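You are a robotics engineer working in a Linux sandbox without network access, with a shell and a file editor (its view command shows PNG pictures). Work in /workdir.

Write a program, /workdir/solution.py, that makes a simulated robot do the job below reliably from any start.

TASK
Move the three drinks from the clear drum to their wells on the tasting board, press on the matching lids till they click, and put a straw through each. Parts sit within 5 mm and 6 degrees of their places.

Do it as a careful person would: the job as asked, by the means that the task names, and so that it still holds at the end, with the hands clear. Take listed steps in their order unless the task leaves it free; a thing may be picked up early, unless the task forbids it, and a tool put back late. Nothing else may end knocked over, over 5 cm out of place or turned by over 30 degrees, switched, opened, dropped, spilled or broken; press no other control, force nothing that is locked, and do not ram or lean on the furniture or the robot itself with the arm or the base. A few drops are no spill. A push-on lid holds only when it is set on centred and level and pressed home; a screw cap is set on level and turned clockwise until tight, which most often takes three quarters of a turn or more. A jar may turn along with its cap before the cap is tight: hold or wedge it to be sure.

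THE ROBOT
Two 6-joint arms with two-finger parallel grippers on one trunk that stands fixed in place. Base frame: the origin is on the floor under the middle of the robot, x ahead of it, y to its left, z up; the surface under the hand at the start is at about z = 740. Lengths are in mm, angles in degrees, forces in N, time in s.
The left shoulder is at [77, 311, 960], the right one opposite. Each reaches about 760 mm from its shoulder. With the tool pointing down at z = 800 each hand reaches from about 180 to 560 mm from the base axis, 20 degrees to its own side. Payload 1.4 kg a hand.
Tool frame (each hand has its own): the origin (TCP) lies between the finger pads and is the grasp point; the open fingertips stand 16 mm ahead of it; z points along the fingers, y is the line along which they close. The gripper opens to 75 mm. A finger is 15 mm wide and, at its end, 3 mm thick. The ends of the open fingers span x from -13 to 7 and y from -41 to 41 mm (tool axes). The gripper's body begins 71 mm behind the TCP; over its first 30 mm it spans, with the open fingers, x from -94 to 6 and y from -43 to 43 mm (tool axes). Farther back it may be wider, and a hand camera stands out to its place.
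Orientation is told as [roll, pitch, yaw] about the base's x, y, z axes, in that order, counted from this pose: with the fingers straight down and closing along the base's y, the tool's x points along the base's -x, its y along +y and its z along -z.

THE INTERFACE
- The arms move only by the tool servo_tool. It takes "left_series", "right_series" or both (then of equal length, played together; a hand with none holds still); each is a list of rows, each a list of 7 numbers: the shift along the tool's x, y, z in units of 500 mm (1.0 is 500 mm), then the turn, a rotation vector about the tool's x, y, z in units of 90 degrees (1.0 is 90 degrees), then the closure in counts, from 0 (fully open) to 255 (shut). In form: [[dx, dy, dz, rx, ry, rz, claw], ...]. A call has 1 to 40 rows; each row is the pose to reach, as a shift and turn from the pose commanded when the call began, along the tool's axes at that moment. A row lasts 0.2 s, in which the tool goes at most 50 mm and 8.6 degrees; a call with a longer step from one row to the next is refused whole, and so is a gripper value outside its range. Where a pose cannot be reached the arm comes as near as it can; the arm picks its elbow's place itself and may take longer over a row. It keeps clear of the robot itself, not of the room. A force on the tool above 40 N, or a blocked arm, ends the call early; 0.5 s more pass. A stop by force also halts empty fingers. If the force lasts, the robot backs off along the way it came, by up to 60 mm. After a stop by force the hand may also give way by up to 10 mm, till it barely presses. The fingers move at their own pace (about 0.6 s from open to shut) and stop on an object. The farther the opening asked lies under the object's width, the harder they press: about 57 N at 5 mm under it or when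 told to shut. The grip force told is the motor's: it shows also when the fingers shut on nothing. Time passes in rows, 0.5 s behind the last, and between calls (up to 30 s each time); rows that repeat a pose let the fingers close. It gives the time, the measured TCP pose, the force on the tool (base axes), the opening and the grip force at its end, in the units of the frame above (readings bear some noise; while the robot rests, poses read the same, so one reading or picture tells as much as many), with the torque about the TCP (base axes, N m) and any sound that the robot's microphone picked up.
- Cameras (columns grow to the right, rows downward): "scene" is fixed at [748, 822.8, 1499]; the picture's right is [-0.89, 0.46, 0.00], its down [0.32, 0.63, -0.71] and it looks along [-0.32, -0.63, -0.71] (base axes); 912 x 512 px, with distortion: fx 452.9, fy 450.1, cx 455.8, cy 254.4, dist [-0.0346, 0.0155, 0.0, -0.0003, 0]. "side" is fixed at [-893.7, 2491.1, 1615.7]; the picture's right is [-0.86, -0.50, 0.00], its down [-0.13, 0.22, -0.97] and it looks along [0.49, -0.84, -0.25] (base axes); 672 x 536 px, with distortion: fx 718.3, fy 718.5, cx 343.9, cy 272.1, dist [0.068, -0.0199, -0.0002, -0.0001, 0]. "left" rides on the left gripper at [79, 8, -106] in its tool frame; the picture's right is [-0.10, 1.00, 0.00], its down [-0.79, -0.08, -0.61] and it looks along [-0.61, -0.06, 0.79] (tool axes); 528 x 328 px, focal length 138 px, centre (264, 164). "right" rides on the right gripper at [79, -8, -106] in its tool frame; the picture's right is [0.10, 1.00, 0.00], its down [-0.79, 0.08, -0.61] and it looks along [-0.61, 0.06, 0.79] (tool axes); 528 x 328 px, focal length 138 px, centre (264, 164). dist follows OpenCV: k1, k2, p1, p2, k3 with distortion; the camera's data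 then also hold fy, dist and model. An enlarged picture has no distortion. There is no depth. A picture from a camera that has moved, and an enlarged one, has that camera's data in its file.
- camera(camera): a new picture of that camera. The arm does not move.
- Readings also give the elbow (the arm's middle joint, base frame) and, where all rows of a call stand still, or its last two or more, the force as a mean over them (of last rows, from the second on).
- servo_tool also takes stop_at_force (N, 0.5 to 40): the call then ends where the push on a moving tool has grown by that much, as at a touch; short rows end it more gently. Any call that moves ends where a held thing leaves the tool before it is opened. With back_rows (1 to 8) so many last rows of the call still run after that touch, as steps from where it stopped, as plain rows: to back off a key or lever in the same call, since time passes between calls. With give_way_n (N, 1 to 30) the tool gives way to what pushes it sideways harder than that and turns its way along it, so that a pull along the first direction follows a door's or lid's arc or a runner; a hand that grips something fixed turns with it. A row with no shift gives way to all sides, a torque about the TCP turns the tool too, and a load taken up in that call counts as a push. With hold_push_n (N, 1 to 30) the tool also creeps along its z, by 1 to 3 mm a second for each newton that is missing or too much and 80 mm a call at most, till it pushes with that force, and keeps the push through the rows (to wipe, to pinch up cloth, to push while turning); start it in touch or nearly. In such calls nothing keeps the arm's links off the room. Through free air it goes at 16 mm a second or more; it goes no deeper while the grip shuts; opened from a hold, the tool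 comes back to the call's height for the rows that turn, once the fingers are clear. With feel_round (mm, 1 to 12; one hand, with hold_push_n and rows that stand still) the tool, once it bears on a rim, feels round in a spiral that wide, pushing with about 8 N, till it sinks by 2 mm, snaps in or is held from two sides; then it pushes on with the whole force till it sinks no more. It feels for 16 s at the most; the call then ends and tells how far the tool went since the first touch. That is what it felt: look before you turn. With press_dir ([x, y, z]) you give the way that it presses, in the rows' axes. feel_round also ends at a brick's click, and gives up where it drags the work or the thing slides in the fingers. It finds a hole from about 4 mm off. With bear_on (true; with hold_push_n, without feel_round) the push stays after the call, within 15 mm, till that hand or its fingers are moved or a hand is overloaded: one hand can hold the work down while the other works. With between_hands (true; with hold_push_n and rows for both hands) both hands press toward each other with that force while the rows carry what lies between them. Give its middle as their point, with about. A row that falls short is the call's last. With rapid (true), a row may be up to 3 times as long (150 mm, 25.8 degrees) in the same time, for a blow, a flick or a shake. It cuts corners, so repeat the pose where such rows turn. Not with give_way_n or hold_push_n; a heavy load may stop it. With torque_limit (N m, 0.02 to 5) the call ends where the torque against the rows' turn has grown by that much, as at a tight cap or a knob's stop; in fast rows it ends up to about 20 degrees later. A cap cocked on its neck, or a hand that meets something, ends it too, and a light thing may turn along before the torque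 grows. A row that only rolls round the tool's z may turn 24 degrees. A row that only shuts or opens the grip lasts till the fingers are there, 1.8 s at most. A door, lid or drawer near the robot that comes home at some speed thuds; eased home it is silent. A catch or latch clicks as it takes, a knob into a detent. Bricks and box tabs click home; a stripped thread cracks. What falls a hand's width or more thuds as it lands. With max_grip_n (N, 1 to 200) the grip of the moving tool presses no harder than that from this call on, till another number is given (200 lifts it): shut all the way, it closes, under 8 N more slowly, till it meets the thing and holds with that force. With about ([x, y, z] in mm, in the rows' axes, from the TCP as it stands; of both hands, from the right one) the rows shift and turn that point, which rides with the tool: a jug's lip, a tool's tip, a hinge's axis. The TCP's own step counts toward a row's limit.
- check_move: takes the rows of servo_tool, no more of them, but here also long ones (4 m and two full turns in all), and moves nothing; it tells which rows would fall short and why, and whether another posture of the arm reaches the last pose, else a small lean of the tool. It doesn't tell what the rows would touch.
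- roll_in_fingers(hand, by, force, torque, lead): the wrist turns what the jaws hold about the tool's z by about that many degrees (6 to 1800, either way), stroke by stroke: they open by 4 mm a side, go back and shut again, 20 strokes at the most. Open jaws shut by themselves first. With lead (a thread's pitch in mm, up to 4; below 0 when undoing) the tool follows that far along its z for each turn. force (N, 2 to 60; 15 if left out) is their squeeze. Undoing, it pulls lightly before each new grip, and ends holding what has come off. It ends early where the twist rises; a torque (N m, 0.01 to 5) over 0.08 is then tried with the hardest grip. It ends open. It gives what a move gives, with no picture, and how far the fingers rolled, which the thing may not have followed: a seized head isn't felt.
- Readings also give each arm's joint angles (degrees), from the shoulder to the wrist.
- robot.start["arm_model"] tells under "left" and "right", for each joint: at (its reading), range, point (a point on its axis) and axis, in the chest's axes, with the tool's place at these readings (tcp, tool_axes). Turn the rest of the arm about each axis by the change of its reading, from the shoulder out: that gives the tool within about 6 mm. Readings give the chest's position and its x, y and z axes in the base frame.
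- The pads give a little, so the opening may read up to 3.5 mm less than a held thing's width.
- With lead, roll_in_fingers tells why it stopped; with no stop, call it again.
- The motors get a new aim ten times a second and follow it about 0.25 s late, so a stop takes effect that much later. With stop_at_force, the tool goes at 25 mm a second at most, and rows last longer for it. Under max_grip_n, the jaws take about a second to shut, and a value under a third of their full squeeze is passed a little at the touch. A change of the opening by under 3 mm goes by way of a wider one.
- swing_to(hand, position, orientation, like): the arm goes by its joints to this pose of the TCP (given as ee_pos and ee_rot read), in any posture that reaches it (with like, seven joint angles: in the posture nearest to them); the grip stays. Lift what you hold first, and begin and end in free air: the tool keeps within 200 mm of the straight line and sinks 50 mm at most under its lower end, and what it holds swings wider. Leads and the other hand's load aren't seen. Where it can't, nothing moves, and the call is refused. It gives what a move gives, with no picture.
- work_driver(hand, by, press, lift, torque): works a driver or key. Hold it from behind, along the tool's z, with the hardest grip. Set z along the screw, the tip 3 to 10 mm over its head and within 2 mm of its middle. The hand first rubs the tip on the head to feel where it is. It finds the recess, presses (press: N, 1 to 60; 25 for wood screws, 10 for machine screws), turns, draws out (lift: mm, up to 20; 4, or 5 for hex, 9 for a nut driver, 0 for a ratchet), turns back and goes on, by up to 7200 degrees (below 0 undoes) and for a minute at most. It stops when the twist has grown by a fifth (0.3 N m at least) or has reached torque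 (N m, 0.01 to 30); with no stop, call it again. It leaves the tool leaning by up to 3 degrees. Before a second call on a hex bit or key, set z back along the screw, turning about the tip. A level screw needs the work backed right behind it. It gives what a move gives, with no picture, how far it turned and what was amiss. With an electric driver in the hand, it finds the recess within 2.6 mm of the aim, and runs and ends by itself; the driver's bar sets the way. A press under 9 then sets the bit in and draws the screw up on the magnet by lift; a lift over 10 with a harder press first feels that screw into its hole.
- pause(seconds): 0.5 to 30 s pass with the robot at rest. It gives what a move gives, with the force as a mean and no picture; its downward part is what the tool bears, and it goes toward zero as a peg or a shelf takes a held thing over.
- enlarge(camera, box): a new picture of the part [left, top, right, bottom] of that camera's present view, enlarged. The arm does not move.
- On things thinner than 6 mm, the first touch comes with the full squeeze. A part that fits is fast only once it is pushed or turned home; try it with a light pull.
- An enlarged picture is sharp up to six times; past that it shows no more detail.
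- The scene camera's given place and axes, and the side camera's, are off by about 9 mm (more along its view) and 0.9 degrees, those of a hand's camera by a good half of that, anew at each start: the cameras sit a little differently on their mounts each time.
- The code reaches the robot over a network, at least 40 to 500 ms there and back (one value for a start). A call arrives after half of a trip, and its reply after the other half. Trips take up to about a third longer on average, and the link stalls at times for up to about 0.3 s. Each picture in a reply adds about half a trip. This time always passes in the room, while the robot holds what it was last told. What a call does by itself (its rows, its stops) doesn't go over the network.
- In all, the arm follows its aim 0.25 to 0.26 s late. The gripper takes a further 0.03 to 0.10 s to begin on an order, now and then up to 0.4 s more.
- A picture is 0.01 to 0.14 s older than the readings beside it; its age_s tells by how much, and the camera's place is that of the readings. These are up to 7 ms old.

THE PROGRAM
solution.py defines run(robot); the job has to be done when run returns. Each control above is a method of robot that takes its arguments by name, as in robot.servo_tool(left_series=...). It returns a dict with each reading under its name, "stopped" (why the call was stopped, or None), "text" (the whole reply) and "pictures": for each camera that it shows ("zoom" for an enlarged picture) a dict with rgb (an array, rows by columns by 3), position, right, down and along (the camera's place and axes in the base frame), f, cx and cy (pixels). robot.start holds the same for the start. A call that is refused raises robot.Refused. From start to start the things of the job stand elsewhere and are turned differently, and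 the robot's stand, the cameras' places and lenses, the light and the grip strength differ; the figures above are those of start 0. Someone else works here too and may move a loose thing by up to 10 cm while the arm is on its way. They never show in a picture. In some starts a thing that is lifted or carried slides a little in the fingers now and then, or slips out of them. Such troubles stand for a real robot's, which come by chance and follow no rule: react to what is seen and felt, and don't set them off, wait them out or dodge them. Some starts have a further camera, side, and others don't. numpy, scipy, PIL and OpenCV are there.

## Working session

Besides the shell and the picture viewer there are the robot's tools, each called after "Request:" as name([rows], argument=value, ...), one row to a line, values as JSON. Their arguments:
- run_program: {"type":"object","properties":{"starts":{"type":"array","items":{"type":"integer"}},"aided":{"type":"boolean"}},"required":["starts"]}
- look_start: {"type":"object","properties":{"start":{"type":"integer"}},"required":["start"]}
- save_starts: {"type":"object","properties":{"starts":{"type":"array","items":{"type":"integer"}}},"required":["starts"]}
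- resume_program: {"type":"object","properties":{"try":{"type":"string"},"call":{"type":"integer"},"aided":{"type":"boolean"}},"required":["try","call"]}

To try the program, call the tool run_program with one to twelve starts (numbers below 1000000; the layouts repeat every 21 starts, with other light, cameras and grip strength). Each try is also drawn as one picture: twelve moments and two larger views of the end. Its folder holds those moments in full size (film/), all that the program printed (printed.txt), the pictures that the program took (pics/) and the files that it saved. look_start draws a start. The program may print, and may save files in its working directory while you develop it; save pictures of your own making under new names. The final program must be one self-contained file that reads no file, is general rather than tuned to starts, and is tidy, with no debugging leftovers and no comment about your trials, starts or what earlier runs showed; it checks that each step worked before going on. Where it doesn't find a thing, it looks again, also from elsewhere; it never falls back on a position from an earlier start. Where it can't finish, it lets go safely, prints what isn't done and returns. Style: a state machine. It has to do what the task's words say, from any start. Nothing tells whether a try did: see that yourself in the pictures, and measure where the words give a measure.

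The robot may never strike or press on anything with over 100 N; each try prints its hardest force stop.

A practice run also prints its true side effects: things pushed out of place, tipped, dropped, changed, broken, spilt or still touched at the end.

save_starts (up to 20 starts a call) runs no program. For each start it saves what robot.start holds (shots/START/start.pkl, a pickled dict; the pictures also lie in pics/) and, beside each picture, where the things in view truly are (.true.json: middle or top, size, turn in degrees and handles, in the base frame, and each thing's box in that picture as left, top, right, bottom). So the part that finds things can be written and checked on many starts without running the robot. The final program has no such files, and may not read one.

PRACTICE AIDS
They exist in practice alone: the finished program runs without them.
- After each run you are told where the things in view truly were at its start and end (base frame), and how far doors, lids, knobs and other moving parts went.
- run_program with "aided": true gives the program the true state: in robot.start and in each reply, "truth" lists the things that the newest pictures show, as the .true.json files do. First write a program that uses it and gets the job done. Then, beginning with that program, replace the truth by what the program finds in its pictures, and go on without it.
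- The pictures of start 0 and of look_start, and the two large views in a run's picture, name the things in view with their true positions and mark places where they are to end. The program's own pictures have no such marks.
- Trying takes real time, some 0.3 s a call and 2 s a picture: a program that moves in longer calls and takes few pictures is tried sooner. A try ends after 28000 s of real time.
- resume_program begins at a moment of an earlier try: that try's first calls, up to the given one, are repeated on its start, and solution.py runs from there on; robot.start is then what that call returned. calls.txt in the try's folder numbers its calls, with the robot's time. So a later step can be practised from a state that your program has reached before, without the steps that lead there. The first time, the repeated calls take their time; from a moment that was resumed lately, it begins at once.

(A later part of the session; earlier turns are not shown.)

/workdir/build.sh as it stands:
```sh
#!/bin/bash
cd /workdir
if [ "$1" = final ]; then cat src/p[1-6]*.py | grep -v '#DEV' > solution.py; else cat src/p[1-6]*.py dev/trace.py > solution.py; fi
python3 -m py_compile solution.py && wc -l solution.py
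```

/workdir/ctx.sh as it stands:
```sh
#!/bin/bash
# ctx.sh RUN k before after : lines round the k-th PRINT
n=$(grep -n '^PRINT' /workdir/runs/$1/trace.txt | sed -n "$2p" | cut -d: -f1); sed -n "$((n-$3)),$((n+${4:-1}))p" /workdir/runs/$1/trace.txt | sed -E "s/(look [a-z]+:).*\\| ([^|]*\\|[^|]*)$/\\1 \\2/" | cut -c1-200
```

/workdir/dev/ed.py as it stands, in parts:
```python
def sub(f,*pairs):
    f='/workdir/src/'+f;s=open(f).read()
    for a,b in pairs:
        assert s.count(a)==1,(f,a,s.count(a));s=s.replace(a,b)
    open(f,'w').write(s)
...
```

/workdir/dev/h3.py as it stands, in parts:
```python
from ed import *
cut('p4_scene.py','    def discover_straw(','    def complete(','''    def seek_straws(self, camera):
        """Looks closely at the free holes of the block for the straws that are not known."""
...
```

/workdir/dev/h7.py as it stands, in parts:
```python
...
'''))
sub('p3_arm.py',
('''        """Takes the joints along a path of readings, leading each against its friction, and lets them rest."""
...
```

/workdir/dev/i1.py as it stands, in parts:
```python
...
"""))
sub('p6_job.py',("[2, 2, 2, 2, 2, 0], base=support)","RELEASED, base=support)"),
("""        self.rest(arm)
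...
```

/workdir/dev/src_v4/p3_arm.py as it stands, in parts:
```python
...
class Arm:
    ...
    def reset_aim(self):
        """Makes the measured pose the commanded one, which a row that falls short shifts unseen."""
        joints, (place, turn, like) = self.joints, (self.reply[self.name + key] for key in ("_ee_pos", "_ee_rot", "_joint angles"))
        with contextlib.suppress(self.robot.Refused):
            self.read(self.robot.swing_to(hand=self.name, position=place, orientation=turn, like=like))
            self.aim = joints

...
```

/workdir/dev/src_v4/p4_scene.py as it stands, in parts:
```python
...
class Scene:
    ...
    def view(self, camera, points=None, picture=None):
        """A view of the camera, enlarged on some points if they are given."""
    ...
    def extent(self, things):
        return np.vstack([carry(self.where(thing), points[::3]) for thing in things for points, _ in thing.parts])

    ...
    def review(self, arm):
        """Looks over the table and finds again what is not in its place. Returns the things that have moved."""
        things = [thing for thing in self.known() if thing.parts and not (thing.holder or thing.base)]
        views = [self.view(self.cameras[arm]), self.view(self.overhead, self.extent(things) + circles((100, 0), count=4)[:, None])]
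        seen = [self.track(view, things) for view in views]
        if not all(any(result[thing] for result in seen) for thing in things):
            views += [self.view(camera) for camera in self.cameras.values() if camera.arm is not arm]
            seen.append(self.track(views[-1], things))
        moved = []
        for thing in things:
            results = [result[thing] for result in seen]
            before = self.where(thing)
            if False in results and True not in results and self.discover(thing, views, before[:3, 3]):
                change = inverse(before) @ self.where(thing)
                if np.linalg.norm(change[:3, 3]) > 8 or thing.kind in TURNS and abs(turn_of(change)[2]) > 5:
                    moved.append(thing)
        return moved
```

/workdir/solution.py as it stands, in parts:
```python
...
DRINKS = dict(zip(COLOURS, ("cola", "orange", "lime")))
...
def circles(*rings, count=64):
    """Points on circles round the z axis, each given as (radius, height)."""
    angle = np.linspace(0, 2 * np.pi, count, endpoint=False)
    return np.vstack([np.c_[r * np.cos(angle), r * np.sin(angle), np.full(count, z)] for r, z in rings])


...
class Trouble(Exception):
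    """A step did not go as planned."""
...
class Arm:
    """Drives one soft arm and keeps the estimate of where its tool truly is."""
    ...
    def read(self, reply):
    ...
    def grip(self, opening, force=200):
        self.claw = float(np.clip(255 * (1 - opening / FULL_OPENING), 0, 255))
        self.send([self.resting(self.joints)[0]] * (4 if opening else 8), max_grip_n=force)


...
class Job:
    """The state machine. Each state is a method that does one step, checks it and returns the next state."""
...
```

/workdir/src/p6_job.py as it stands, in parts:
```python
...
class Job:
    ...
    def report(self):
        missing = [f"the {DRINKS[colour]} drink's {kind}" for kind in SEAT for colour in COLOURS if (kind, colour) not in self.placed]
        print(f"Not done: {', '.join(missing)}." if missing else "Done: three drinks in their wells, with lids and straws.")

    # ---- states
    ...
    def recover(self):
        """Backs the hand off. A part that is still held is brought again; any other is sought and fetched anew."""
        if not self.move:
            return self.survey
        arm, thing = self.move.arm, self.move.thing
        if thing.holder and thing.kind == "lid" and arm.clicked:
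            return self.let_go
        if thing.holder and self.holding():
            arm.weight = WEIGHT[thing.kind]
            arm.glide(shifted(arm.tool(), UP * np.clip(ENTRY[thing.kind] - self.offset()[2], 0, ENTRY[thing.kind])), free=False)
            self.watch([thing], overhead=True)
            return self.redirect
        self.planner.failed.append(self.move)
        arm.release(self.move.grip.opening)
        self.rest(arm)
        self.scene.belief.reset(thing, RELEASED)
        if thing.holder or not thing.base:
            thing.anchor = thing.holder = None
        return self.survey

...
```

```bash
cd /workdir && cat dev/trace.py | head -80; for d in runs/029* runs/03[345]*; do awk -v d=$(basename $d) '/SLID\?/{a=$(NF-2);b=$NF; if(b>(a>0.5?a:0.5)+0.12) printf "%s %s;", $2, $3 $4} END{print " " d}' $d/trace.txt; done | grep ';' | cut -c1-200
```

```text
# ---- development tracing
import pickle as _pickle, time as _time, traceback as _tb
def run(robot):
    np.set_printoptions(precision=1,suppress=True,linewidth=220)
    out=open('trace.txt','w');N=[0];last={'truth':None,'t':0};notes=[];REC=[]
    def log(*a): print(*a,file=out,flush=True)
    class Rec:
        start=robot.start;Refused=robot.Refused
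        def __getattr__(s,k):
            def f(**kw):
                r=getattr(robot,k)(**kw);N[0]+=1;last['t']=r.get('t',last['t'])
                if k=='enlarge': last['truth']=r.get('truth')
                q=dict(r)
                if r.get('pictures'): q['pictures']={c:dict(p,rgb=cv2.imencode('.png',p['rgb'])[1]) for c,p in r['pictures'].items()}
                REC.append((k,kw,q))
                if k=='servo_tool':
                    extra=[l for l in r['text'].split('\n') if not l.startswith(('t:','left','right','chest','truth'))]
                    if extra: log('   TEXT',N[0],' / '.join(extra)[:400])
                return r
            return f
    job=Job(Rec());S=job.scene
    def true_of(t):
        T=last['truth'] or [];w=S.where(t)
        c=[x for x in T if x['name'].replace('taster ','').replace('tasting ','').replace('black steel ','')==t.name]
        if not c: return None
        m=carry(w,UP*{'cup':43,'lid':10,'straw':70,'board':15}[t.kind]);x=min(c,key=lambda x:np.linalg.norm(x['centre']-m))
        return f"err{m-x['centre']} tilt {lean_of(w):.1f}/{x.get('tilt')}"
    FITS={}
    def note(s,v,t,o,E,inl,sc,sh,su):
        notes.append((t,sc,sh,su,len(E)));FITS.setdefault(v.n,[]).append((t.name,E,inl,sc,sh,su,o.spots()))
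    Scene.note=note
    _vi=View.__init__
    def vi(s,*a): _vi(s,*a);s.n=N[0]
    View.__init__=vi
    Scene.note_peak=lambda s,t,p,turn,v:log('   peak',t.name,p,turn,round(float(v),1))
    Scene.note_slid=lambda s,t,a,b:b>a+0.05 and log(f'   SLID? {N[0]} {t.name} {a:.2f} -> {b:.2f}')
    Scene.note_seen=lambda s,t,seen:log('     seen',seen)
    def chk(s,t,d,l): log('CHECK',t.name,d,round(l,1))
    Job.note_check=chk
    def trb(s):
        if s.move and s.move.thing.anchor is not None:
            S.view(S.overhead,S.extent([s.move.thing])+circles((100,-50),count=4)[:,None]);S.view(S.cameras[s.move.arm]);log('   trouble pics',N[0]-1,N[0])
    Job.note_trouble=trb
    def wrap_(cls,name,after=None,before=None):
        f=getattr(cls,name)
        def g(s,*a,**k):
            if before: before(s,*a,**k)
            r=f(s,*a,**k)
            if after: after(s,r,*a,**k)
            return r
        g.__name__=name;setattr(cls,name,g)
    def tracked(s,r,v,things):
        n={x[0]:x for x in notes[::-1]};notes.clear();wide=len(things)>4 or S.block in things and S.board in things
        log(f'  {N[0]} look {v.camera.name}:',' | '.join(f"{t.name} {r[t]}"+(' %.2f %.2f %.0f n%d'%n[t][1:] if t in n else '')+('' if wide else ' '+(true_of(t) or '')) for t in things if not wide or r[t] is False),f'({list(r.values()).count(True)} ok)' if wide else '')
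    wrap_(Scene,'track',tracked,lambda *a:notes.clear())
    def rel(a):
        m=job.move
        if not m or m.arm is not a or m.thing.anchor is None: return ''
        if m.thing.holder: return f'part-target {job.offset()} lean {lean_of(S.where(m.thing)):.1f}'
        return f'grip-part {carry(a.tool(),grip_point(m.grip,m.tilt))-carry(S.where(m.thing),m.thing.pivot)}'
    for nm in('poise','lower','reset_aim','glide','press','grip'):
        wrap_(Arm,nm,lambda a,r,*x,nm=nm,**k:log(f'  {N[0]} {nm}',x[0] if nm in('press','grip') else r if nm=='poise' else '',rel(a),'w',a.opening))
    wrap_(Job,'travel',lambda j,r,a,*x,**k:log(f'  {N[0]} travel',a.name,a.tool()[:3,3],rel(a),'w',a.opening))
    for nm in list(vars(Job))[list(vars(Job)).index('survey'):]:
        if callable(getattr(Job,nm)) and not nm.startswith(('_','note')):
            wrap_(Job,nm,None,lambda j,nm=nm:log(f"{nm.upper()} call {N[0]} t {last['t']}",f'{j.move.thing.name}->{j.colour} {j.move.arm.name} tilt {j.move.tilt} yaws {j.move.pick_yaw:.0f} {j.move.place_yaw:.0f} cost {j.move.cost:.1f} final {j.move.final}' if nm=='reach' else ''))
    import builtins
    def pr(*a,**k):
        builtins.print(*a,**k)
        if 'file' not in k: builtins.print('PRINT',*a,file=out,flush=True)
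    globals()['print']=pr
    try: job.run()
    finally: _pickle.dump((robot.start,REC),open('rec.pkl','wb'));_pickle.dump(FITS,open('fits.pkl','wb'))
439 straw0.64; 029_start2103
129 limecup; 029_start2104
407 straw0.64; 033_start4203
162 orangecup; 033_start4211
71 orangecup; 033_start4214
78 orangecup; 033_start4219
200 orangecup; 033_start4259
466 straw0.66; 034_start6303
55 colacup;289 redlid;301 redlid; 034_start6317
150 orangecup; 034_start6321
111 orangecup;235 orangelid; 035_start8402
37 limecup; 035_start8408
```

```bash
cd /workdir && grep -l -i -E 'inject|drop' dev/*.py; ls runs | sed 's/_start.*//' | uniq -c | tr '\n' ' '; grep -l -i 'inject' runs/*/solution.py runs/*/trace.txt | head; for f in dev/x[1-6].py; do echo "== $f"; head -c 500 $f; done
```

```text
dev/h1.py
      1 003       1 004       2 005       1 006       1 007       3 008       2 009       3 010       2 011       8 012       1 013      10 014       2 015       2 016       1 017       1 018       2 019       2 020       2 021       4 022       1 023       5 024      10 025      10 026      12 027       2 028      12 029       1 030       1 031       2 032      12 033      12 034      12 035 == dev/x1.py

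import pickle
def run(robot):
    B=Belief();L=[];rng=np.random.default_rng(1)
    arms=[Arm(robot,n,B) for n in SIDES]
    def go(a,T,tag,pace=4,fine=False):
        q=a.solve(T);n=int(np.ceil(abs(q-a.joints).max()/pace));q0=a.joints;aim0=a.aim
        of=a.follow;W=[]
        def f(p): W.append(p[-1]);of(p)
        a.follow=f
        if fine:a.nudge(T,(0,0,0))
        else:a.follow([q0+(q-q0)*k/n for k in range(1,n+1)])
        del a.follow
        L.append(dict(arm=a.name,tag=tag,q0=q0,aim0=== dev/x2.py

import pickle
def run(robot):
    LOG=[]
    class Rec:
        start=robot.start
        def __getattr__(s,k):
            def f(**kw):
                r=getattr(robot,k)(**kw);LOG.append((k,kw,r));return r
            return f
    Scene.note=lambda *a:None
    S=Scene(Rec())
    def go(a,T):
        q=a.solve(T);n=int(np.ceil(abs(q-a.joints).max()/5));q0=a.joints
        a.follow([q0+(q-q0)*k/n for k in range(1,n+1)])
    park=lambda a:go(a,tool_pose((260,420*a.side,1050),0,20))
    for a in == dev/x3.py

import pickle
def run(robot):
    B=Belief();L=[];arms=[Arm(robot,n,B) for n in SIDES];a=arms[0]
    def go(a,T):
        q=a.solve(T);n=int(np.ceil(abs(q-a.joints).max()/4));q0=a.joints
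        a.follow([q0+(q-q0)*k/n for k in range(1,n+1)])
    def fused():
        s=a.side;x=np.array(a.reply[a.name+'_joint angles'])[[0,1,3,4,5,6]];x=np.array([-s*x[0],x[1],x[2],x[3],s*(90-x[4]),-s*x[5]])
        return np.clip((x+a.joints)/2,x-.04,x+.04)
    def do(tag,aims):
        q0=fused();a.send(aims);L== dev/x4.py

import pickle
def run(robot):
    B=Belief();L=[];rng=np.random.default_rng(1);N=[0];arms=[Arm(robot,n,B) for n in SIDES];TAPS=[]
    _s=Arm.send
    def send(s,*a,**k): N[0]+=1;_s(s,*a,**k)
    Arm.send=send;_t=Arm.tap
    def tap(s,step):
        q=s.joints;x=np.where(step<0,*s.extra_tap);_t(s,step);TAPS.append((s.name,q,step,s.joints-q,x,s.resting(q)[1]))
    Arm.tap=tap
    def go(a,T):
        q=a.solve(T);n=int(np.ceil(abs(q-a.joints).max()/4));q0=a.joints
        a.follow([q0+(q-q0)*k/n == dev/x5.py

def run(robot):
    np.set_printoptions(precision=2,suppress=True,linewidth=200)
    B=Belief();a=Arm(robot,'left',B)
    def chk(q):
        s=inverse(link_poses(1,a.aim)[-1])@link_poses(1,np.array(q,float))[-1]
        r=robot.check_move(left_series=[np.r_[s[:3,3]/500,turn_of(s)/90,0].tolist()]);print('CHK',np.array(q),{k:v for k,v in r.items() if v})
    def go(q,tag):
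        q=np.array(q,float);n=int(np.ceil(abs(q-a.joints).max()/4));q0=a.joints
        a.follow([q0+(q-q0)*k/n for k in ran== dev/x6.py

import pickle,re
def run(robot):
    np.set_printoptions(precision=2,suppress=True,linewidth=200)
    B=Belief();arms=[Arm(robot,n,B) for n in SIDES];L=[]
    def go(a,T):
        q=a.solve(T);n=int(np.ceil(abs(q-a.joints).max()/4));q0=a.joints
        a.follow([q0+(q-q0)*k/n for k in range(1,n+1)]);return a.joints-q
    for a in arms: go(a,tool_pose((240,290*a.side,1050),0,22))
    a=arms[0]
    def chk(Ts):
        S=[inverse(link_poses(1,a.aim)[-1])@T for T in Ts]
        return robot.check_
```

```bash
cd /workdir && cat > dev/inject.py <<'E'


# ---- practice only: lets parts go early, to try the recovery
def _inject():
    count=collections.Counter();_f=Arm.follow;J=[];_i=Job.__init__
    def init(s,r): _i(s,r);J.append(s);s.mode=int(abs(r.start['left_ee_pos'][0])*10)%2;print('mode',s.mode)
    Job.__init__=init
    import sys
    def follow(a,path,free=True):
        j=J[0];m=j.move;names=[sys._getframe(k).f_code.co_name for k in range(1,5)]
        if m and m.thing.holder is a and ('grasp' in names if j.mode==0 else 'bring' in names and m.thing.kind!='cup'):
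            count[m.thing.kind]+=1
            if count[m.thing.kind]==2:
                n=max(2,int(len(path)*({'cup':0.4,'lid':0.9,'straw':0.5}[m.thing.kind] if j.mode==0 else 0.3)))
                _f(a,path[:n],False);a.grip(m.grip.opening);a.grip(0 if m.thing.kind=='lid' or j.mode else m.grip.opening);raise Trouble('INJECTED: the held thing left the tool')
        return _f(a,path,free)
    Arm.follow=follow
_inject()
E
./build.sh && cat dev/inject.py >> solution.py && python3 -m py_compile solution.py && echo ok
```

```text
1689 solution.py
ok
```

Request:
run_program(starts=[12,14,15,18,19,10], aided=true)

```text
start 12: the program ran to its end; ended at 754 s after 498 calls; force stops 0; side effects: none; picture: runs/036_start12/film.png
truly, at the start (base frame, mm): tasting board middle [435.0, 165.0, 755.0], turned -169.0 degrees; cola taster cup middle [329.0, 334.0, 783.0], turned -156.0 degrees; black steel straw middle [480.0, -85.0, 816.0], turned -90.0 degrees; orange taster cup middle [501.0, 485.0, 797.0], turned 97.0 degrees; black steel straw middle [480.0, -130.0, 816.0], turned -90.0 degrees; lime taster cup middle [440.0, 390.0, 797.0], turned -87.0 degrees; black steel straw middle [480.0, -175.0, 816.0], turned -90.0 degrees; red taster lid middle [347.0, 24.0, 750.0], turned -21.0 degrees; orange taster lid middle [332.0, -86.0, 750.0], turned 92.0 degrees; green taster lid middle [585.0, 33.0, 750.0], turned -3.0 degrees
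truly, at the end (base frame, mm): tasting board middle [435.0, 165.0, 755.0], turned -169.0 degrees; cola taster cup middle [521.0, 174.0, 791.0], turned 168.0 degrees; black steel straw middle [521.0, 174.0, 822.0], turned -63.0 degrees; orange taster cup middle [436.0, 155.0, 791.0], turned 40.0 degrees; black steel straw middle [401.0, -88.0, 743.0], turned -140.0 degrees; lime taster cup middle [352.0, 141.0, 791.0], turned -119.0 degrees; black steel straw middle [436.0, 156.0, 822.0], turned -55.0 degrees; red taster lid middle [521.0, 174.0, 839.0], turned 8.0 degrees; orange taster lid middle [436.0, 155.0, 839.0], turned 87.0 degrees; green taster lid middle [352.0, 141.0, 839.0], turned -17.0 degrees
mode 1
bring: INJECTED: the held thing left the tool
bring: INJECTED: the held thing left the tool
Not done: the lime drink's straw.

start 14: the program ran to its end; ended at 715 s after 550 calls; force stops 0; side effects: none; picture: runs/036_start14/film.png
truly, at the start (base frame, mm): tasting board middle [472.0, 183.0, 755.0], turned 0.0 degrees; cola taster cup middle [367.0, 295.0, 783.0], turned -29.0 degrees; black steel straw middle [480.0, -85.0, 816.0], turned -90.0 degrees; orange taster cup middle [526.0, 450.0, 797.0], turned -86.0 degrees; black steel straw middle [480.0, -130.0, 816.0], turned -90.0 degrees; lime taster cup middle [558.0, 302.0, 783.0], turned 43.0 degrees; black steel straw middle [480.0, -175.0, 816.0], turned -90.0 degrees; red taster lid middle [562.0, -120.0, 750.0], turned 67.0 degrees; orange taster lid middle [546.0, 24.0, 750.0], turned 154.0 degrees; green taster lid middle [427.0, 68.0, 750.0], turned -102.0 degrees
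truly, at the end (base frame, mm): tasting board middle [472.0, 183.0, 755.0], turned 0.0 degrees; cola taster cup middle [386.0, 191.0, 791.0], turned -59.0 degrees; black steel straw middle [558.0, 193.0, 822.0], turned -60.0 degrees; orange taster cup middle [471.0, 190.0, 791.0], turned -106.0 degrees; black steel straw middle [392.0, -130.0, 768.0], turned -92.0 degrees; lime taster cup middle [557.0, 193.0, 791.0], turned 69.0 degrees; black steel straw middle [472.0, 191.0, 822.0], turned -57.0 degrees; red taster lid middle [386.0, 191.0, 839.0], turned 51.0 degrees; orange taster lid middle [471.0, 190.0, 839.0], turned 131.0 degrees; green taster lid middle [557.0, 193.0, 839.0], turned -81.0 degrees
mode 1
bring: INJECTED: the held thing left the tool
bring: INJECTED: the held thing left the tool
Not done: the cola drink's straw.

start 15: the program ran to its end; ended at 791 s after 624 calls; force stops 0; side effects: none; picture: runs/036_start15/film.png
truly, at the start (base frame, mm): tasting board middle [354.0, 67.0, 755.0], turned 90.0 degrees; cola taster cup middle [241.0, 212.0, 783.0], turned -67.0 degrees; black steel straw middle [380.0, -135.0, 816.0], turned -90.0 degrees; orange taster cup middle [384.0, 348.0, 797.0], turned 99.0 degrees; black steel straw middle [380.0, -180.0, 816.0], turned -90.0 degrees; lime taster cup middle [301.0, 402.0, 797.0], turned -176.0 degrees; black steel straw middle [380.0, -225.0, 816.0], turned -90.0 degrees; red taster lid middle [242.0, -44.0, 750.0], turned -156.0 degrees; orange taster lid middle [470.0, -147.0, 750.0], turned 98.0 degrees; green taster lid middle [356.0, -312.0, 750.0], turned -136.0 degrees; tasting leaflet middle [571.0, 139.0, 873.0], turned -101.0 degrees
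truly, at the end (base frame, mm): tasting board middle [354.0, 67.0, 755.0], turned 90.0 degrees; cola taster cup middle [345.0, -17.0, 791.0], turned -63.0 degrees; black steel straw middle [343.0, 152.0, 822.0], turned -65.0 degrees; orange taster cup middle [344.0, 69.0, 791.0], turned 54.0 degrees; black steel straw middle [344.0, 70.0, 822.0], turned -56.0 degrees; lime taster cup middle [343.0, 153.0, 791.0], turned 133.0 degrees; black steel straw middle [344.0, -16.0, 822.0], turned -18.0 degrees; red taster lid middle [345.0, -17.0, 839.0], turned 168.0 degrees; orange taster lid middle [344.0, 69.0, 839.0], turned -177.0 degrees; green taster lid middle [343.0, 153.0, 839.0], turned -73.0 degrees; tasting leaflet middle [571.0, 139.0, 873.0], turned -101.0 degrees
mode 0
grasp: INJECTED: the held thing left the tool
grasp: INJECTED: the held thing left the tool
grasp: INJECTED: the held thing left the tool
Done: three drinks in their wells, with lids and straws.

start 18: the program ran to its end; ended at 817 s after 613 calls; force stops 0; side effects: none; picture: runs/036_start18/film.png
truly, at the start (base frame, mm): tasting board middle [523.0, 62.0, 755.0], turned -118.0 degrees; cola taster cup middle [358.0, 220.0, 783.0], turned -60.0 degrees; black steel straw middle [480.0, -135.0, 816.0], turned -90.0 degrees; orange taster cup middle [455.0, 391.0, 797.0], turned -110.0 degrees; black steel straw middle [480.0, -180.0, 816.0], turned -90.0 degrees; lime taster cup middle [574.0, 273.0, 783.0], turned 99.0 degrees; black steel straw middle [480.0, -225.0, 816.0], turned -90.0 degrees; red taster lid middle [566.0, -229.0, 750.0], turned -10.0 degrees; orange taster lid middle [310.0, -26.0, 750.0], turned -127.0 degrees; green taster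 lid middle [373.0, -146.0, 750.0], turned 126.0 degrees
truly, at the end (base frame, mm): tasting board middle [523.0, 62.0, 755.0], turned -118.0 degrees; cola taster cup middle [568.0, 134.0, 791.0], turned -63.0 degrees; black steel straw middle [568.0, 135.0, 822.0], turned -62.0 degrees; orange taster cup middle [529.0, 59.0, 791.0], turned -150.0 degrees; black steel straw middle [528.0, 59.0, 822.0], turned -68.0 degrees; lime taster cup middle [490.0, -16.0, 791.0], turned 118.0 degrees; black steel straw middle [423.0, -290.0, 743.0], turned -23.0 degrees; red taster lid middle [568.0, 134.0, 839.0], turned 32.0 degrees; orange taster lid middle [529.0, 59.0, 839.0], turned -102.0 degrees; green taster lid middle [490.0, -16.0, 839.0], turned 145.0 degrees
mode 1
bring: INJECTED: the held thing left the tool
bring: INJECTED: the held thing left the tool
grasp: the fingers missed the straw
grasp: the straw is not where it should be
grasp: the straw is not where it should be
grasp: the straw is not where it should be
grasp: the straw is not where it should be
Not done: the lime drink's straw.

start 19: the program ran to its end; ended at 891 s after 656 calls; force stops 0; side effects: none; picture: runs/036_start19/film.png
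truly, at the start (base frame, mm): tasting board middle [527.0, 88.0, 755.0], turned 85.0 degrees; cola taster cup middle [459.0, 430.0, 797.0], turned -118.0 degrees; black steel straw middle [480.0, -135.0, 816.0], turned -90.0 degrees; orange taster cup middle [341.0, 250.0, 783.0], turned -24.0 degrees; black steel straw middle [480.0, -180.0, 816.0], turned -90.0 degrees; lime taster cup middle [352.0, 396.0, 797.0], turned 145.0 degrees; black steel straw middle [480.0, -225.0, 816.0], turned -90.0 degrees; red taster lid middle [376.0, -153.0, 750.0], turned -136.0 degrees; orange taster lid middle [342.0, 58.0, 750.0], turned -33.0 degrees; green taster lid middle [432.0, -318.0, 750.0], turned 167.0 degrees
truly, at the end (base frame, mm): tasting board middle [527.0, 88.0, 755.0], turned 85.0 degrees; cola taster cup middle [508.0, 3.0, 791.0], turned 177.0 degrees; black steel straw middle [525.0, 175.0, 822.0], turned -59.0 degrees; orange taster cup middle [516.0, 89.0, 791.0], turned -40.0 degrees; black steel straw middle [509.0, 4.0, 822.0], turned -71.0 degrees; lime taster cup middle [525.0, 174.0, 791.0], turned 111.0 degrees; black steel straw middle [516.0, 89.0, 822.0], turned -59.0 degrees; red taster lid middle [508.0, 3.0, 839.0], turned -127.0 degrees; orange taster lid middle [516.0, 89.0, 839.0], turned -17.0 degrees; green taster lid middle [525.0, 174.0, 839.0], turned -118.0 degrees
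mode 0
grasp: INJECTED: the held thing left the tool
grasp: INJECTED: the held thing left the tool
grasp: INJECTED: the held thing left the tool
Done: three drinks in their wells, with lids and straws.

start 10: the program ran to its end; ended at 632 s after 488 calls; force stops 0; side effects: none; picture: runs/036_start10/film.png
truly, at the start (base frame, mm): tasting board middle [370.0, 31.0, 755.0], turned 179.0 degrees; cola taster cup middle [211.0, 248.0, 783.0], turned -43.0 degrees; black steel straw middle [380.0, -135.0, 816.0], turned -90.0 degrees; orange taster cup middle [477.0, 292.0, 783.0], turned -39.0 degrees; black steel straw middle [380.0, -180.0, 816.0], turned -90.0 degrees; lime taster cup middle [337.0, 449.0, 797.0], turned -40.0 degrees; black steel straw middle [380.0, -225.0, 816.0], turned -90.0 degrees; red taster lid middle [297.0, -368.0, 750.0], turned -34.0 degrees; orange taster lid middle [279.0, -130.0, 750.0], turned 27.0 degrees; green taster lid middle [451.0, -178.0, 750.0], turned -93.0 degrees; tasting leaflet middle [664.0, 139.0, 873.0], turned -88.0 degrees
truly, at the end (base frame, mm): tasting board middle [370.0, 31.0, 755.0], turned 179.0 degrees; cola taster cup middle [453.0, 20.0, 791.0], turned -99.0 degrees; black steel straw middle [452.0, 21.0, 822.0], turned -72.0 degrees; orange taster cup middle [368.0, 23.0, 791.0], turned -54.0 degrees; black steel straw middle [368.0, 23.0, 822.0], turned -61.0 degrees; lime taster cup middle [284.0, 24.0, 791.0], turned -130.0 degrees; black steel straw middle [285.0, 25.0, 822.0], turned -8.0 degrees; red taster lid middle [453.0, 20.0, 839.0], turned -58.0 degrees; orange taster lid middle [368.0, 23.0, 839.0], turned 36.0 degrees; green taster lid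 middle [284.0, 24.0, 839.0], turned -93.0 degrees
mode 0
grasp: INJECTED: the held thing left the tool
grasp: INJECTED: the held thing left the tool
grasp: INJECTED: the held thing left the tool
Done: three drinks in their wells, with lids and straws.
```

```bash
cd /workdir && ./build.sh final && grep -n -i -E 'inject|note_|#DEV|truth|pickle|open\(|trial|debug|TODO' solution.py; awk 'length>130{print FILENAME": "FNR": "length}' solution.py; python3 -m pyflakes solution.py 2>&1 | head; python3 - <<'E'
import ast,re,collections
s=open('/workdir/solution.py').read();t=ast.parse(s)
words=collections.Counter(re.findall(r'[A-Za-z_]\w*',s))
names=set()
for n in ast.walk(t):
    if isinstance(n,(ast.FunctionDef,ast.ClassDef)):names.add(n.name)
    if isinstance(n,ast.Name) and isinstance(n.ctx,ast.Store):names.add(n.id)
    if isinstance(n,ast.Attribute) and isinstance(n.ctx,ast.Store):names.add(n.attr)
    if isinstance(n,ast.arg):names.add(n.arg)
print('once only:',[n for n in names if words[n]<2])
loads={n.attr for n in ast.walk(t) if isinstance(n,ast.Attribute) and isinstance(n.ctx,ast.Load)}
print('attrs never read:',{n.attr for n in ast.walk(t) if isinstance(n,ast.Attribute) and isinstance(n.ctx,ast.Store)}-loads)
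for f in ast.walk(t):
    if isinstance(f,ast.FunctionDef):
        st={n.id for n in ast.walk(f) if isinstance(n,ast.Name) and isinstance(n.ctx,ast.Store)}|{a.arg for a in f.args.args}
        ld={n.id for n in ast.walk(f) if isinstance(n,ast.Name) and isinstance(n.ctx,ast.Load)}
        if st-ld-{'_','self'}:print(f.name,st-ld-{'_','self'})
E
grep -n '#' solution.py | cut -c1-150
```

```text
1608 solution.py
solution.py: 585: 131
solution.py: 1033: 131
solution.py: 1405: 134
python3.13: No module named pyflakes
once only: []
attrs never read: set()
votes {'layer'}
20:# Sizes of the parts. A part's frame has its origin in the middle of its underside.
26:SLEEVE = (24.37, 33.2), (28.26, 75.6)  # radius and height of the edges of a cup's coloured band
27:CUP_SQUASH = 0.952  # how much of its width a cup keeps between the fingers
31:WALLS = np.array([370.0, 420.0])  # beside and behind the table, in the frame of the straws' block
33:# Doubts about a pose, as shifts and turns: of a tool from one posture to the next, of a part that has just been
34:# gripped, of one that may have slid in the fingers, and of one that they have let go.
41:# ---------------------------------------------------------------- geometry
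150:# For each kind of thing: the signed distance to it, and its convex parts with their hues.
169:# Points that show a hue (weight above 0) or lack it (below 0) from any side, and the turns to try.
188:# The height at which a loose part is gripped; the point of its axis there is its pivot.
227:# ---------------------------------------------------------------- pictures
306:        self.evenness = 0.5 if thing.kind == "straw" else 0.75  # under 1, more of the points go to the round ends
384:# ---------------------------------------------------------------- estimation
438:# ---------------------------------------------------------------- arms
442:# The joints' ranges for planning, and for the aims: an aim beyond its range would shift the commanded pose.
448:# How far a joint's aim leads it against its friction: when it bears nothing, and more for each N m on it.
450:# A tap of one row begins to move a joint at a multiple of its friction, and moves it by a share of the rest.
452:# How far a joint truly lies from its reading for each N m of weight on it.
515:        self.extra_lead, self.extra_tap = np.zeros((2, 6)), np.zeros((2, 6))  # learnt, for each way of each joint
517:        self.weight = 0.0  # what the tool bears; below 0, what it pushes down with
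708:# ---------------------------------------------------------------- the scene
890:                # Blur moves all edges outward or inward alike, so that much of the misses tells little.
1049:# ---------------------------------------------------------------- planning
1052:# For each loose part: how far over its grip the empty hand waits, how far the part rises to be clear of its
1053:# place, and how far over its target it arrives.
1058:# What brings a pose on the way within reach: first a little more tilt, then a pull toward the shoulder.
1062:# A move's cost grows with awkward postures and narrow gaps. Under EASY no better move is sought. The others are
1063:# added for setting a part down on the way, for a pinch, and for a pick like one that has failed.
1066:# A way to hold a part: the point of the tool that goes to its pivot, the fingers' lean to the side, their
1067:# opening before and in the hold, and their force.
1071:# Where the fingers have no room round a cup, they pinch its wall, above the drink.
1073:LEEWAY = 5.0  # how much of the safety margin a pinch may use up
1106:        self.failed = []  # the moves whose pick has not worked
1271:# ---------------------------------------------------------------- the job
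1274:# How high a part sits over the floor of its well.
1276:# For each thing that takes a part: how far its mouth lies over that part's seat.
1279:# Where the left hand's camera looks over the table from: the tool's place, yaw and tilt.
1313:    # ---- what the states share
1408:    # ---- states
```

```bash
cd /workdir && ./ctx.sh 036_start18 4 42 14 | cut -c1-170
```

```text
  502 look right: straw True 0.94 1.00 0 n65 err[-11.8  -3.3   0.6] tilt 0.5/0 
BRING call 502 t 666.8 
  503 travel right [ 514.1   52.3 1001.9] part-target [ -1.1  -0.2 121.5] lean 0.4 w 5.3
  505 look right:  (0 ok)
  505 look scene:  (2 ok)
ENTER call 505 t 673.3 
  506 look right: orange lid True 0.85 1.00 2 n32 err[-10.6  -4.2   0.3] tilt 0.1/0 | straw True 0.96 0.95 0 n65 err[-10.4  -3.2  -0.4] tilt 0.6/1 
  507 look scene: orange lid True 0.71 0.85 2 n84 err[-10.5  -3.4   0.1] tilt 0.1/0 | straw True 0.97 1.00 0 n59 err[-10.7  -3.1  -0.1] tilt 0.7/1 
  512 poise False part-target [  1.8   1.4 107.2] lean 1.0 w 5.3
  513 look right: orange lid True 0.98 1.00 0 n39 err[-10.5  -3.5   0.1] tilt 0.1/0 | straw True 0.92 1.00 0 n65 err[-10.8  -3.6   0.5] tilt 1.1/1 
  514 look scene: orange lid True 0.70 0.87 0 n83 err[-10.6  -3.4   0. ] tilt 0.1/0 | straw True 0.96 1.00 0 n59 err[-10.7  -3.5   0.4] tilt 1.1/1 
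  514 poise True part-target [  1.9   1.7 107.4] lean 1.1 w 5.3
  515 lower  part-target [-0.3 -0.  91.8] lean 0.5 w 5.3
  516 lower  part-target [-0.9 -0.8 86.9] lean 0.9 w 5.3
  517 look right: orange lid True 0.92 0.96 1 n56 err[-10.4  -3.4   0. ] tilt 0.2/0 | straw True 0.96 1.00 0 n42 err[-10.7  -3.6   0.9] tilt 1.0/1 
  518 look scene: orange lid True 0.68 0.87 1 n85 err[-10.7  -3.6   0. ] tilt 0.1/0 | straw True 0.97 1.00 0 n36 err[-10.7  -3.6   0.8] tilt 1.0/1 
SINK call 518 t 685.8 
  519 glide  part-target [0.6 0.7 6. ] lean 0.2 w 5.3
  520 look right: orange lid True 0.57 0.93 2 n107 err[-10.6  -3.9  -0.2] tilt 0.1/0 | straw None err[-11.1  -3.    0.3] tilt 0.2/0 
  521 look scene: orange lid True 0.71 0.84 1 n85 err[-10.4  -3.9  -0.3] tilt 0.1/0 | straw None err[-11.1  -3.    0.3] tilt 0.2/0 
  521 poise True part-target [0.5 1.  6.6] lean 0.2 w 5.3
  522 lower  part-target [-1.   0.2  0.9] lean 0.3 w 5.3
  523 lower  part-target [-0.9 -0.   0.6] lean 0.3 w 5.3
  524 look right: orange lid True 0.54 0.83 1 n106 err[-10.5  -3.8  -0.3] tilt 0.1/0 | straw None err[-11.1  -3.7   0.3] tilt 0.3/0 
  525 look scene: orange lid True 0.70 0.83 0 n84 err[-10.4  -3.8  -0.3] tilt 0.1/0 | straw None err[-11.1  -3.7   0.3] tilt 0.3/0 
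LET_GO call 525 t 694.1 
  526 grip 28.0 grip-part [ 0.9  0.7 -0. ] w 28.5
  527 glide  grip-part [ 0.6  0.5 45.6] w 28.5
CHECK call 527 t 699.0 
  528 look right: orange lid True 0.70 0.84 1 n90 err[-10.5  -3.8  -0.3] tilt 0.1/0 | straw True 0.93 0.97 0 n36 err[-9.8 -3.6 -0.1] tilt 0.4/0 
  529 travel right [ 240.8 -290.8 1048.7] grip-part [-274.7 -345.9  166.5] w 28.5
  530 look scene: orange lid True 0.72 0.83 0 n83 err[-10.5  -3.9  -0.3] tilt 0.1/0 | straw True 0.98 1.00 0 n36 err[-10.4  -4.2  -0.2] tilt 0.4/0 
CHECK straw [-0.9 -0.3  0.1] 0.4
CHOOSE call 530 t 704.4 
REACH call 531 t 704.4 straw->green right tilt 36.0 yaws 48 34 cost 1.0 final True
  532 reset_aim  grip-part [-225.3 -151.9  172.3] w 28.5
  533 travel right [ 467.7 -141.4  921. ] grip-part [ 1.3 -0.1 45.3] w 28.5
  535 look right:  (2 ok)
  535 look scene:  (2 ok)
GRASP call 535 t 710.0 
  536 look right: block True 0.78 0.94 0 n36  | straw False err[ 45.5 151.2  73.1] tilt 0.1/90 
  537 look scene: block True 0.76 0.86 0 n70  | straw False err[ 45.5 151.1  73.1] tilt 0.1/90 
PRINT grasp: the straw is not where it should be
   trouble pics 538 539
RECOVER call 539 t 710.0 
  540 grip 28.0 grip-part [ 1.7 -0.9 45.8] w 28.5
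  541 travel right [ 239.9 -289.4 1051.2] grip-part [-226.1 -150.4  174.8] w 28.5
SURVEY call 541 t 716.6 
  545 travel left [ 370.4  129.7 1058.9]  w 27.9
  547 travel left [ 239.7  290.3 1050. ]  w 27.9
  548 travel right [ 371.7 -128.  1060.8]  w 28.5
  550 travel right [ 238.7 -289.4 1049. ]  w 28.5
  550 look scene:  (2 ok)
  550 look left:  (2 ok)
  550 look right:  (2 ok)
  550 look left:  (2 ok)
  550 look right:  (2 ok)
```

```bash
cd /workdir/dev && cat > i2.py <<'E'
from ed import *
sub('p6_job.py',("        if thing.holder or not thing.base:\n","        if thing.base in (None, self.scene.block):\n"),
("""        missing = [f"the {DRINKS[colour]} drink's {kind}" for kind in SEAT for colour in COLOURS if (kind, colour) not in self.placed]
""","""        missing = [f"the {DRINKS[colour]} drink's {kind}"
                   for kind in SEAT for colour in COLOURS if (kind, colour) not in self.placed]
"""))
sub('p3_arm.py',("""        joints, (place, turn, like) = self.joints, (self.reply[self.name + key] for key in ("_ee_pos", "_ee_rot", "_joint angles"))
""","""        joints = self.joints
        place, turn, like = (self.reply[self.name + key] for key in ("_ee_pos", "_ee_rot", "_joint angles"))
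"""))
sub('p4_scene.py',("""        views = [self.view(self.cameras[arm]), self.view(self.overhead, self.extent(things) + circles((100, 0), count=4)[:, None])]
""","""        surroundings = self.extent(things) + circles((100, 0), count=4)[:, None]
        views = [self.view(self.cameras[arm]), self.view(self.overhead, surroundings)]
"""))
E
python3 i2.py && cd .. && ./build.sh final && cp solution.py dev/final1.py && grep -n -A22 'def recover' solution.py && md5sum solution.py
```

```text
1611 solution.py
1569:    def recover(self):
1570-        """Backs the hand off. A part that is still held is brought again; any other is sought and fetched anew."""
1571-        if not self.move:
1572-            return self.survey
1573-        arm, thing = self.move.arm, self.move.thing
1574-        if thing.holder and thing.kind == "lid" and arm.clicked:
1575-            return self.let_go
1576-        if thing.holder and self.holding():
1577-            arm.weight = WEIGHT[thing.kind]
1578-            arm.glide(shifted(arm.tool(), UP * np.clip(ENTRY[thing.kind] - self.offset()[2], 0, ENTRY[thing.kind])), free=False)
1579-            self.watch([thing], overhead=True)
1580-            return self.redirect
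1581-        self.planner.failed.append(self.move)
1582-        arm.release(self.move.grip.opening)
1583-        self.rest(arm)
1584-        self.scene.belief.reset(thing, RELEASED)
1585-        if thing.base in (None, self.scene.block):
1586-            thing.anchor = thing.holder = None
1587-        return self.survey
1588-
1589-    def give_up(self):
1590-        """Sets a part that is still held down where it is, and lifts the open hand off."""
1591-        if self.move and self.move.thing.holder:
84f8bcc544b1453ef0a429fd7baf2e27  solution.py
```

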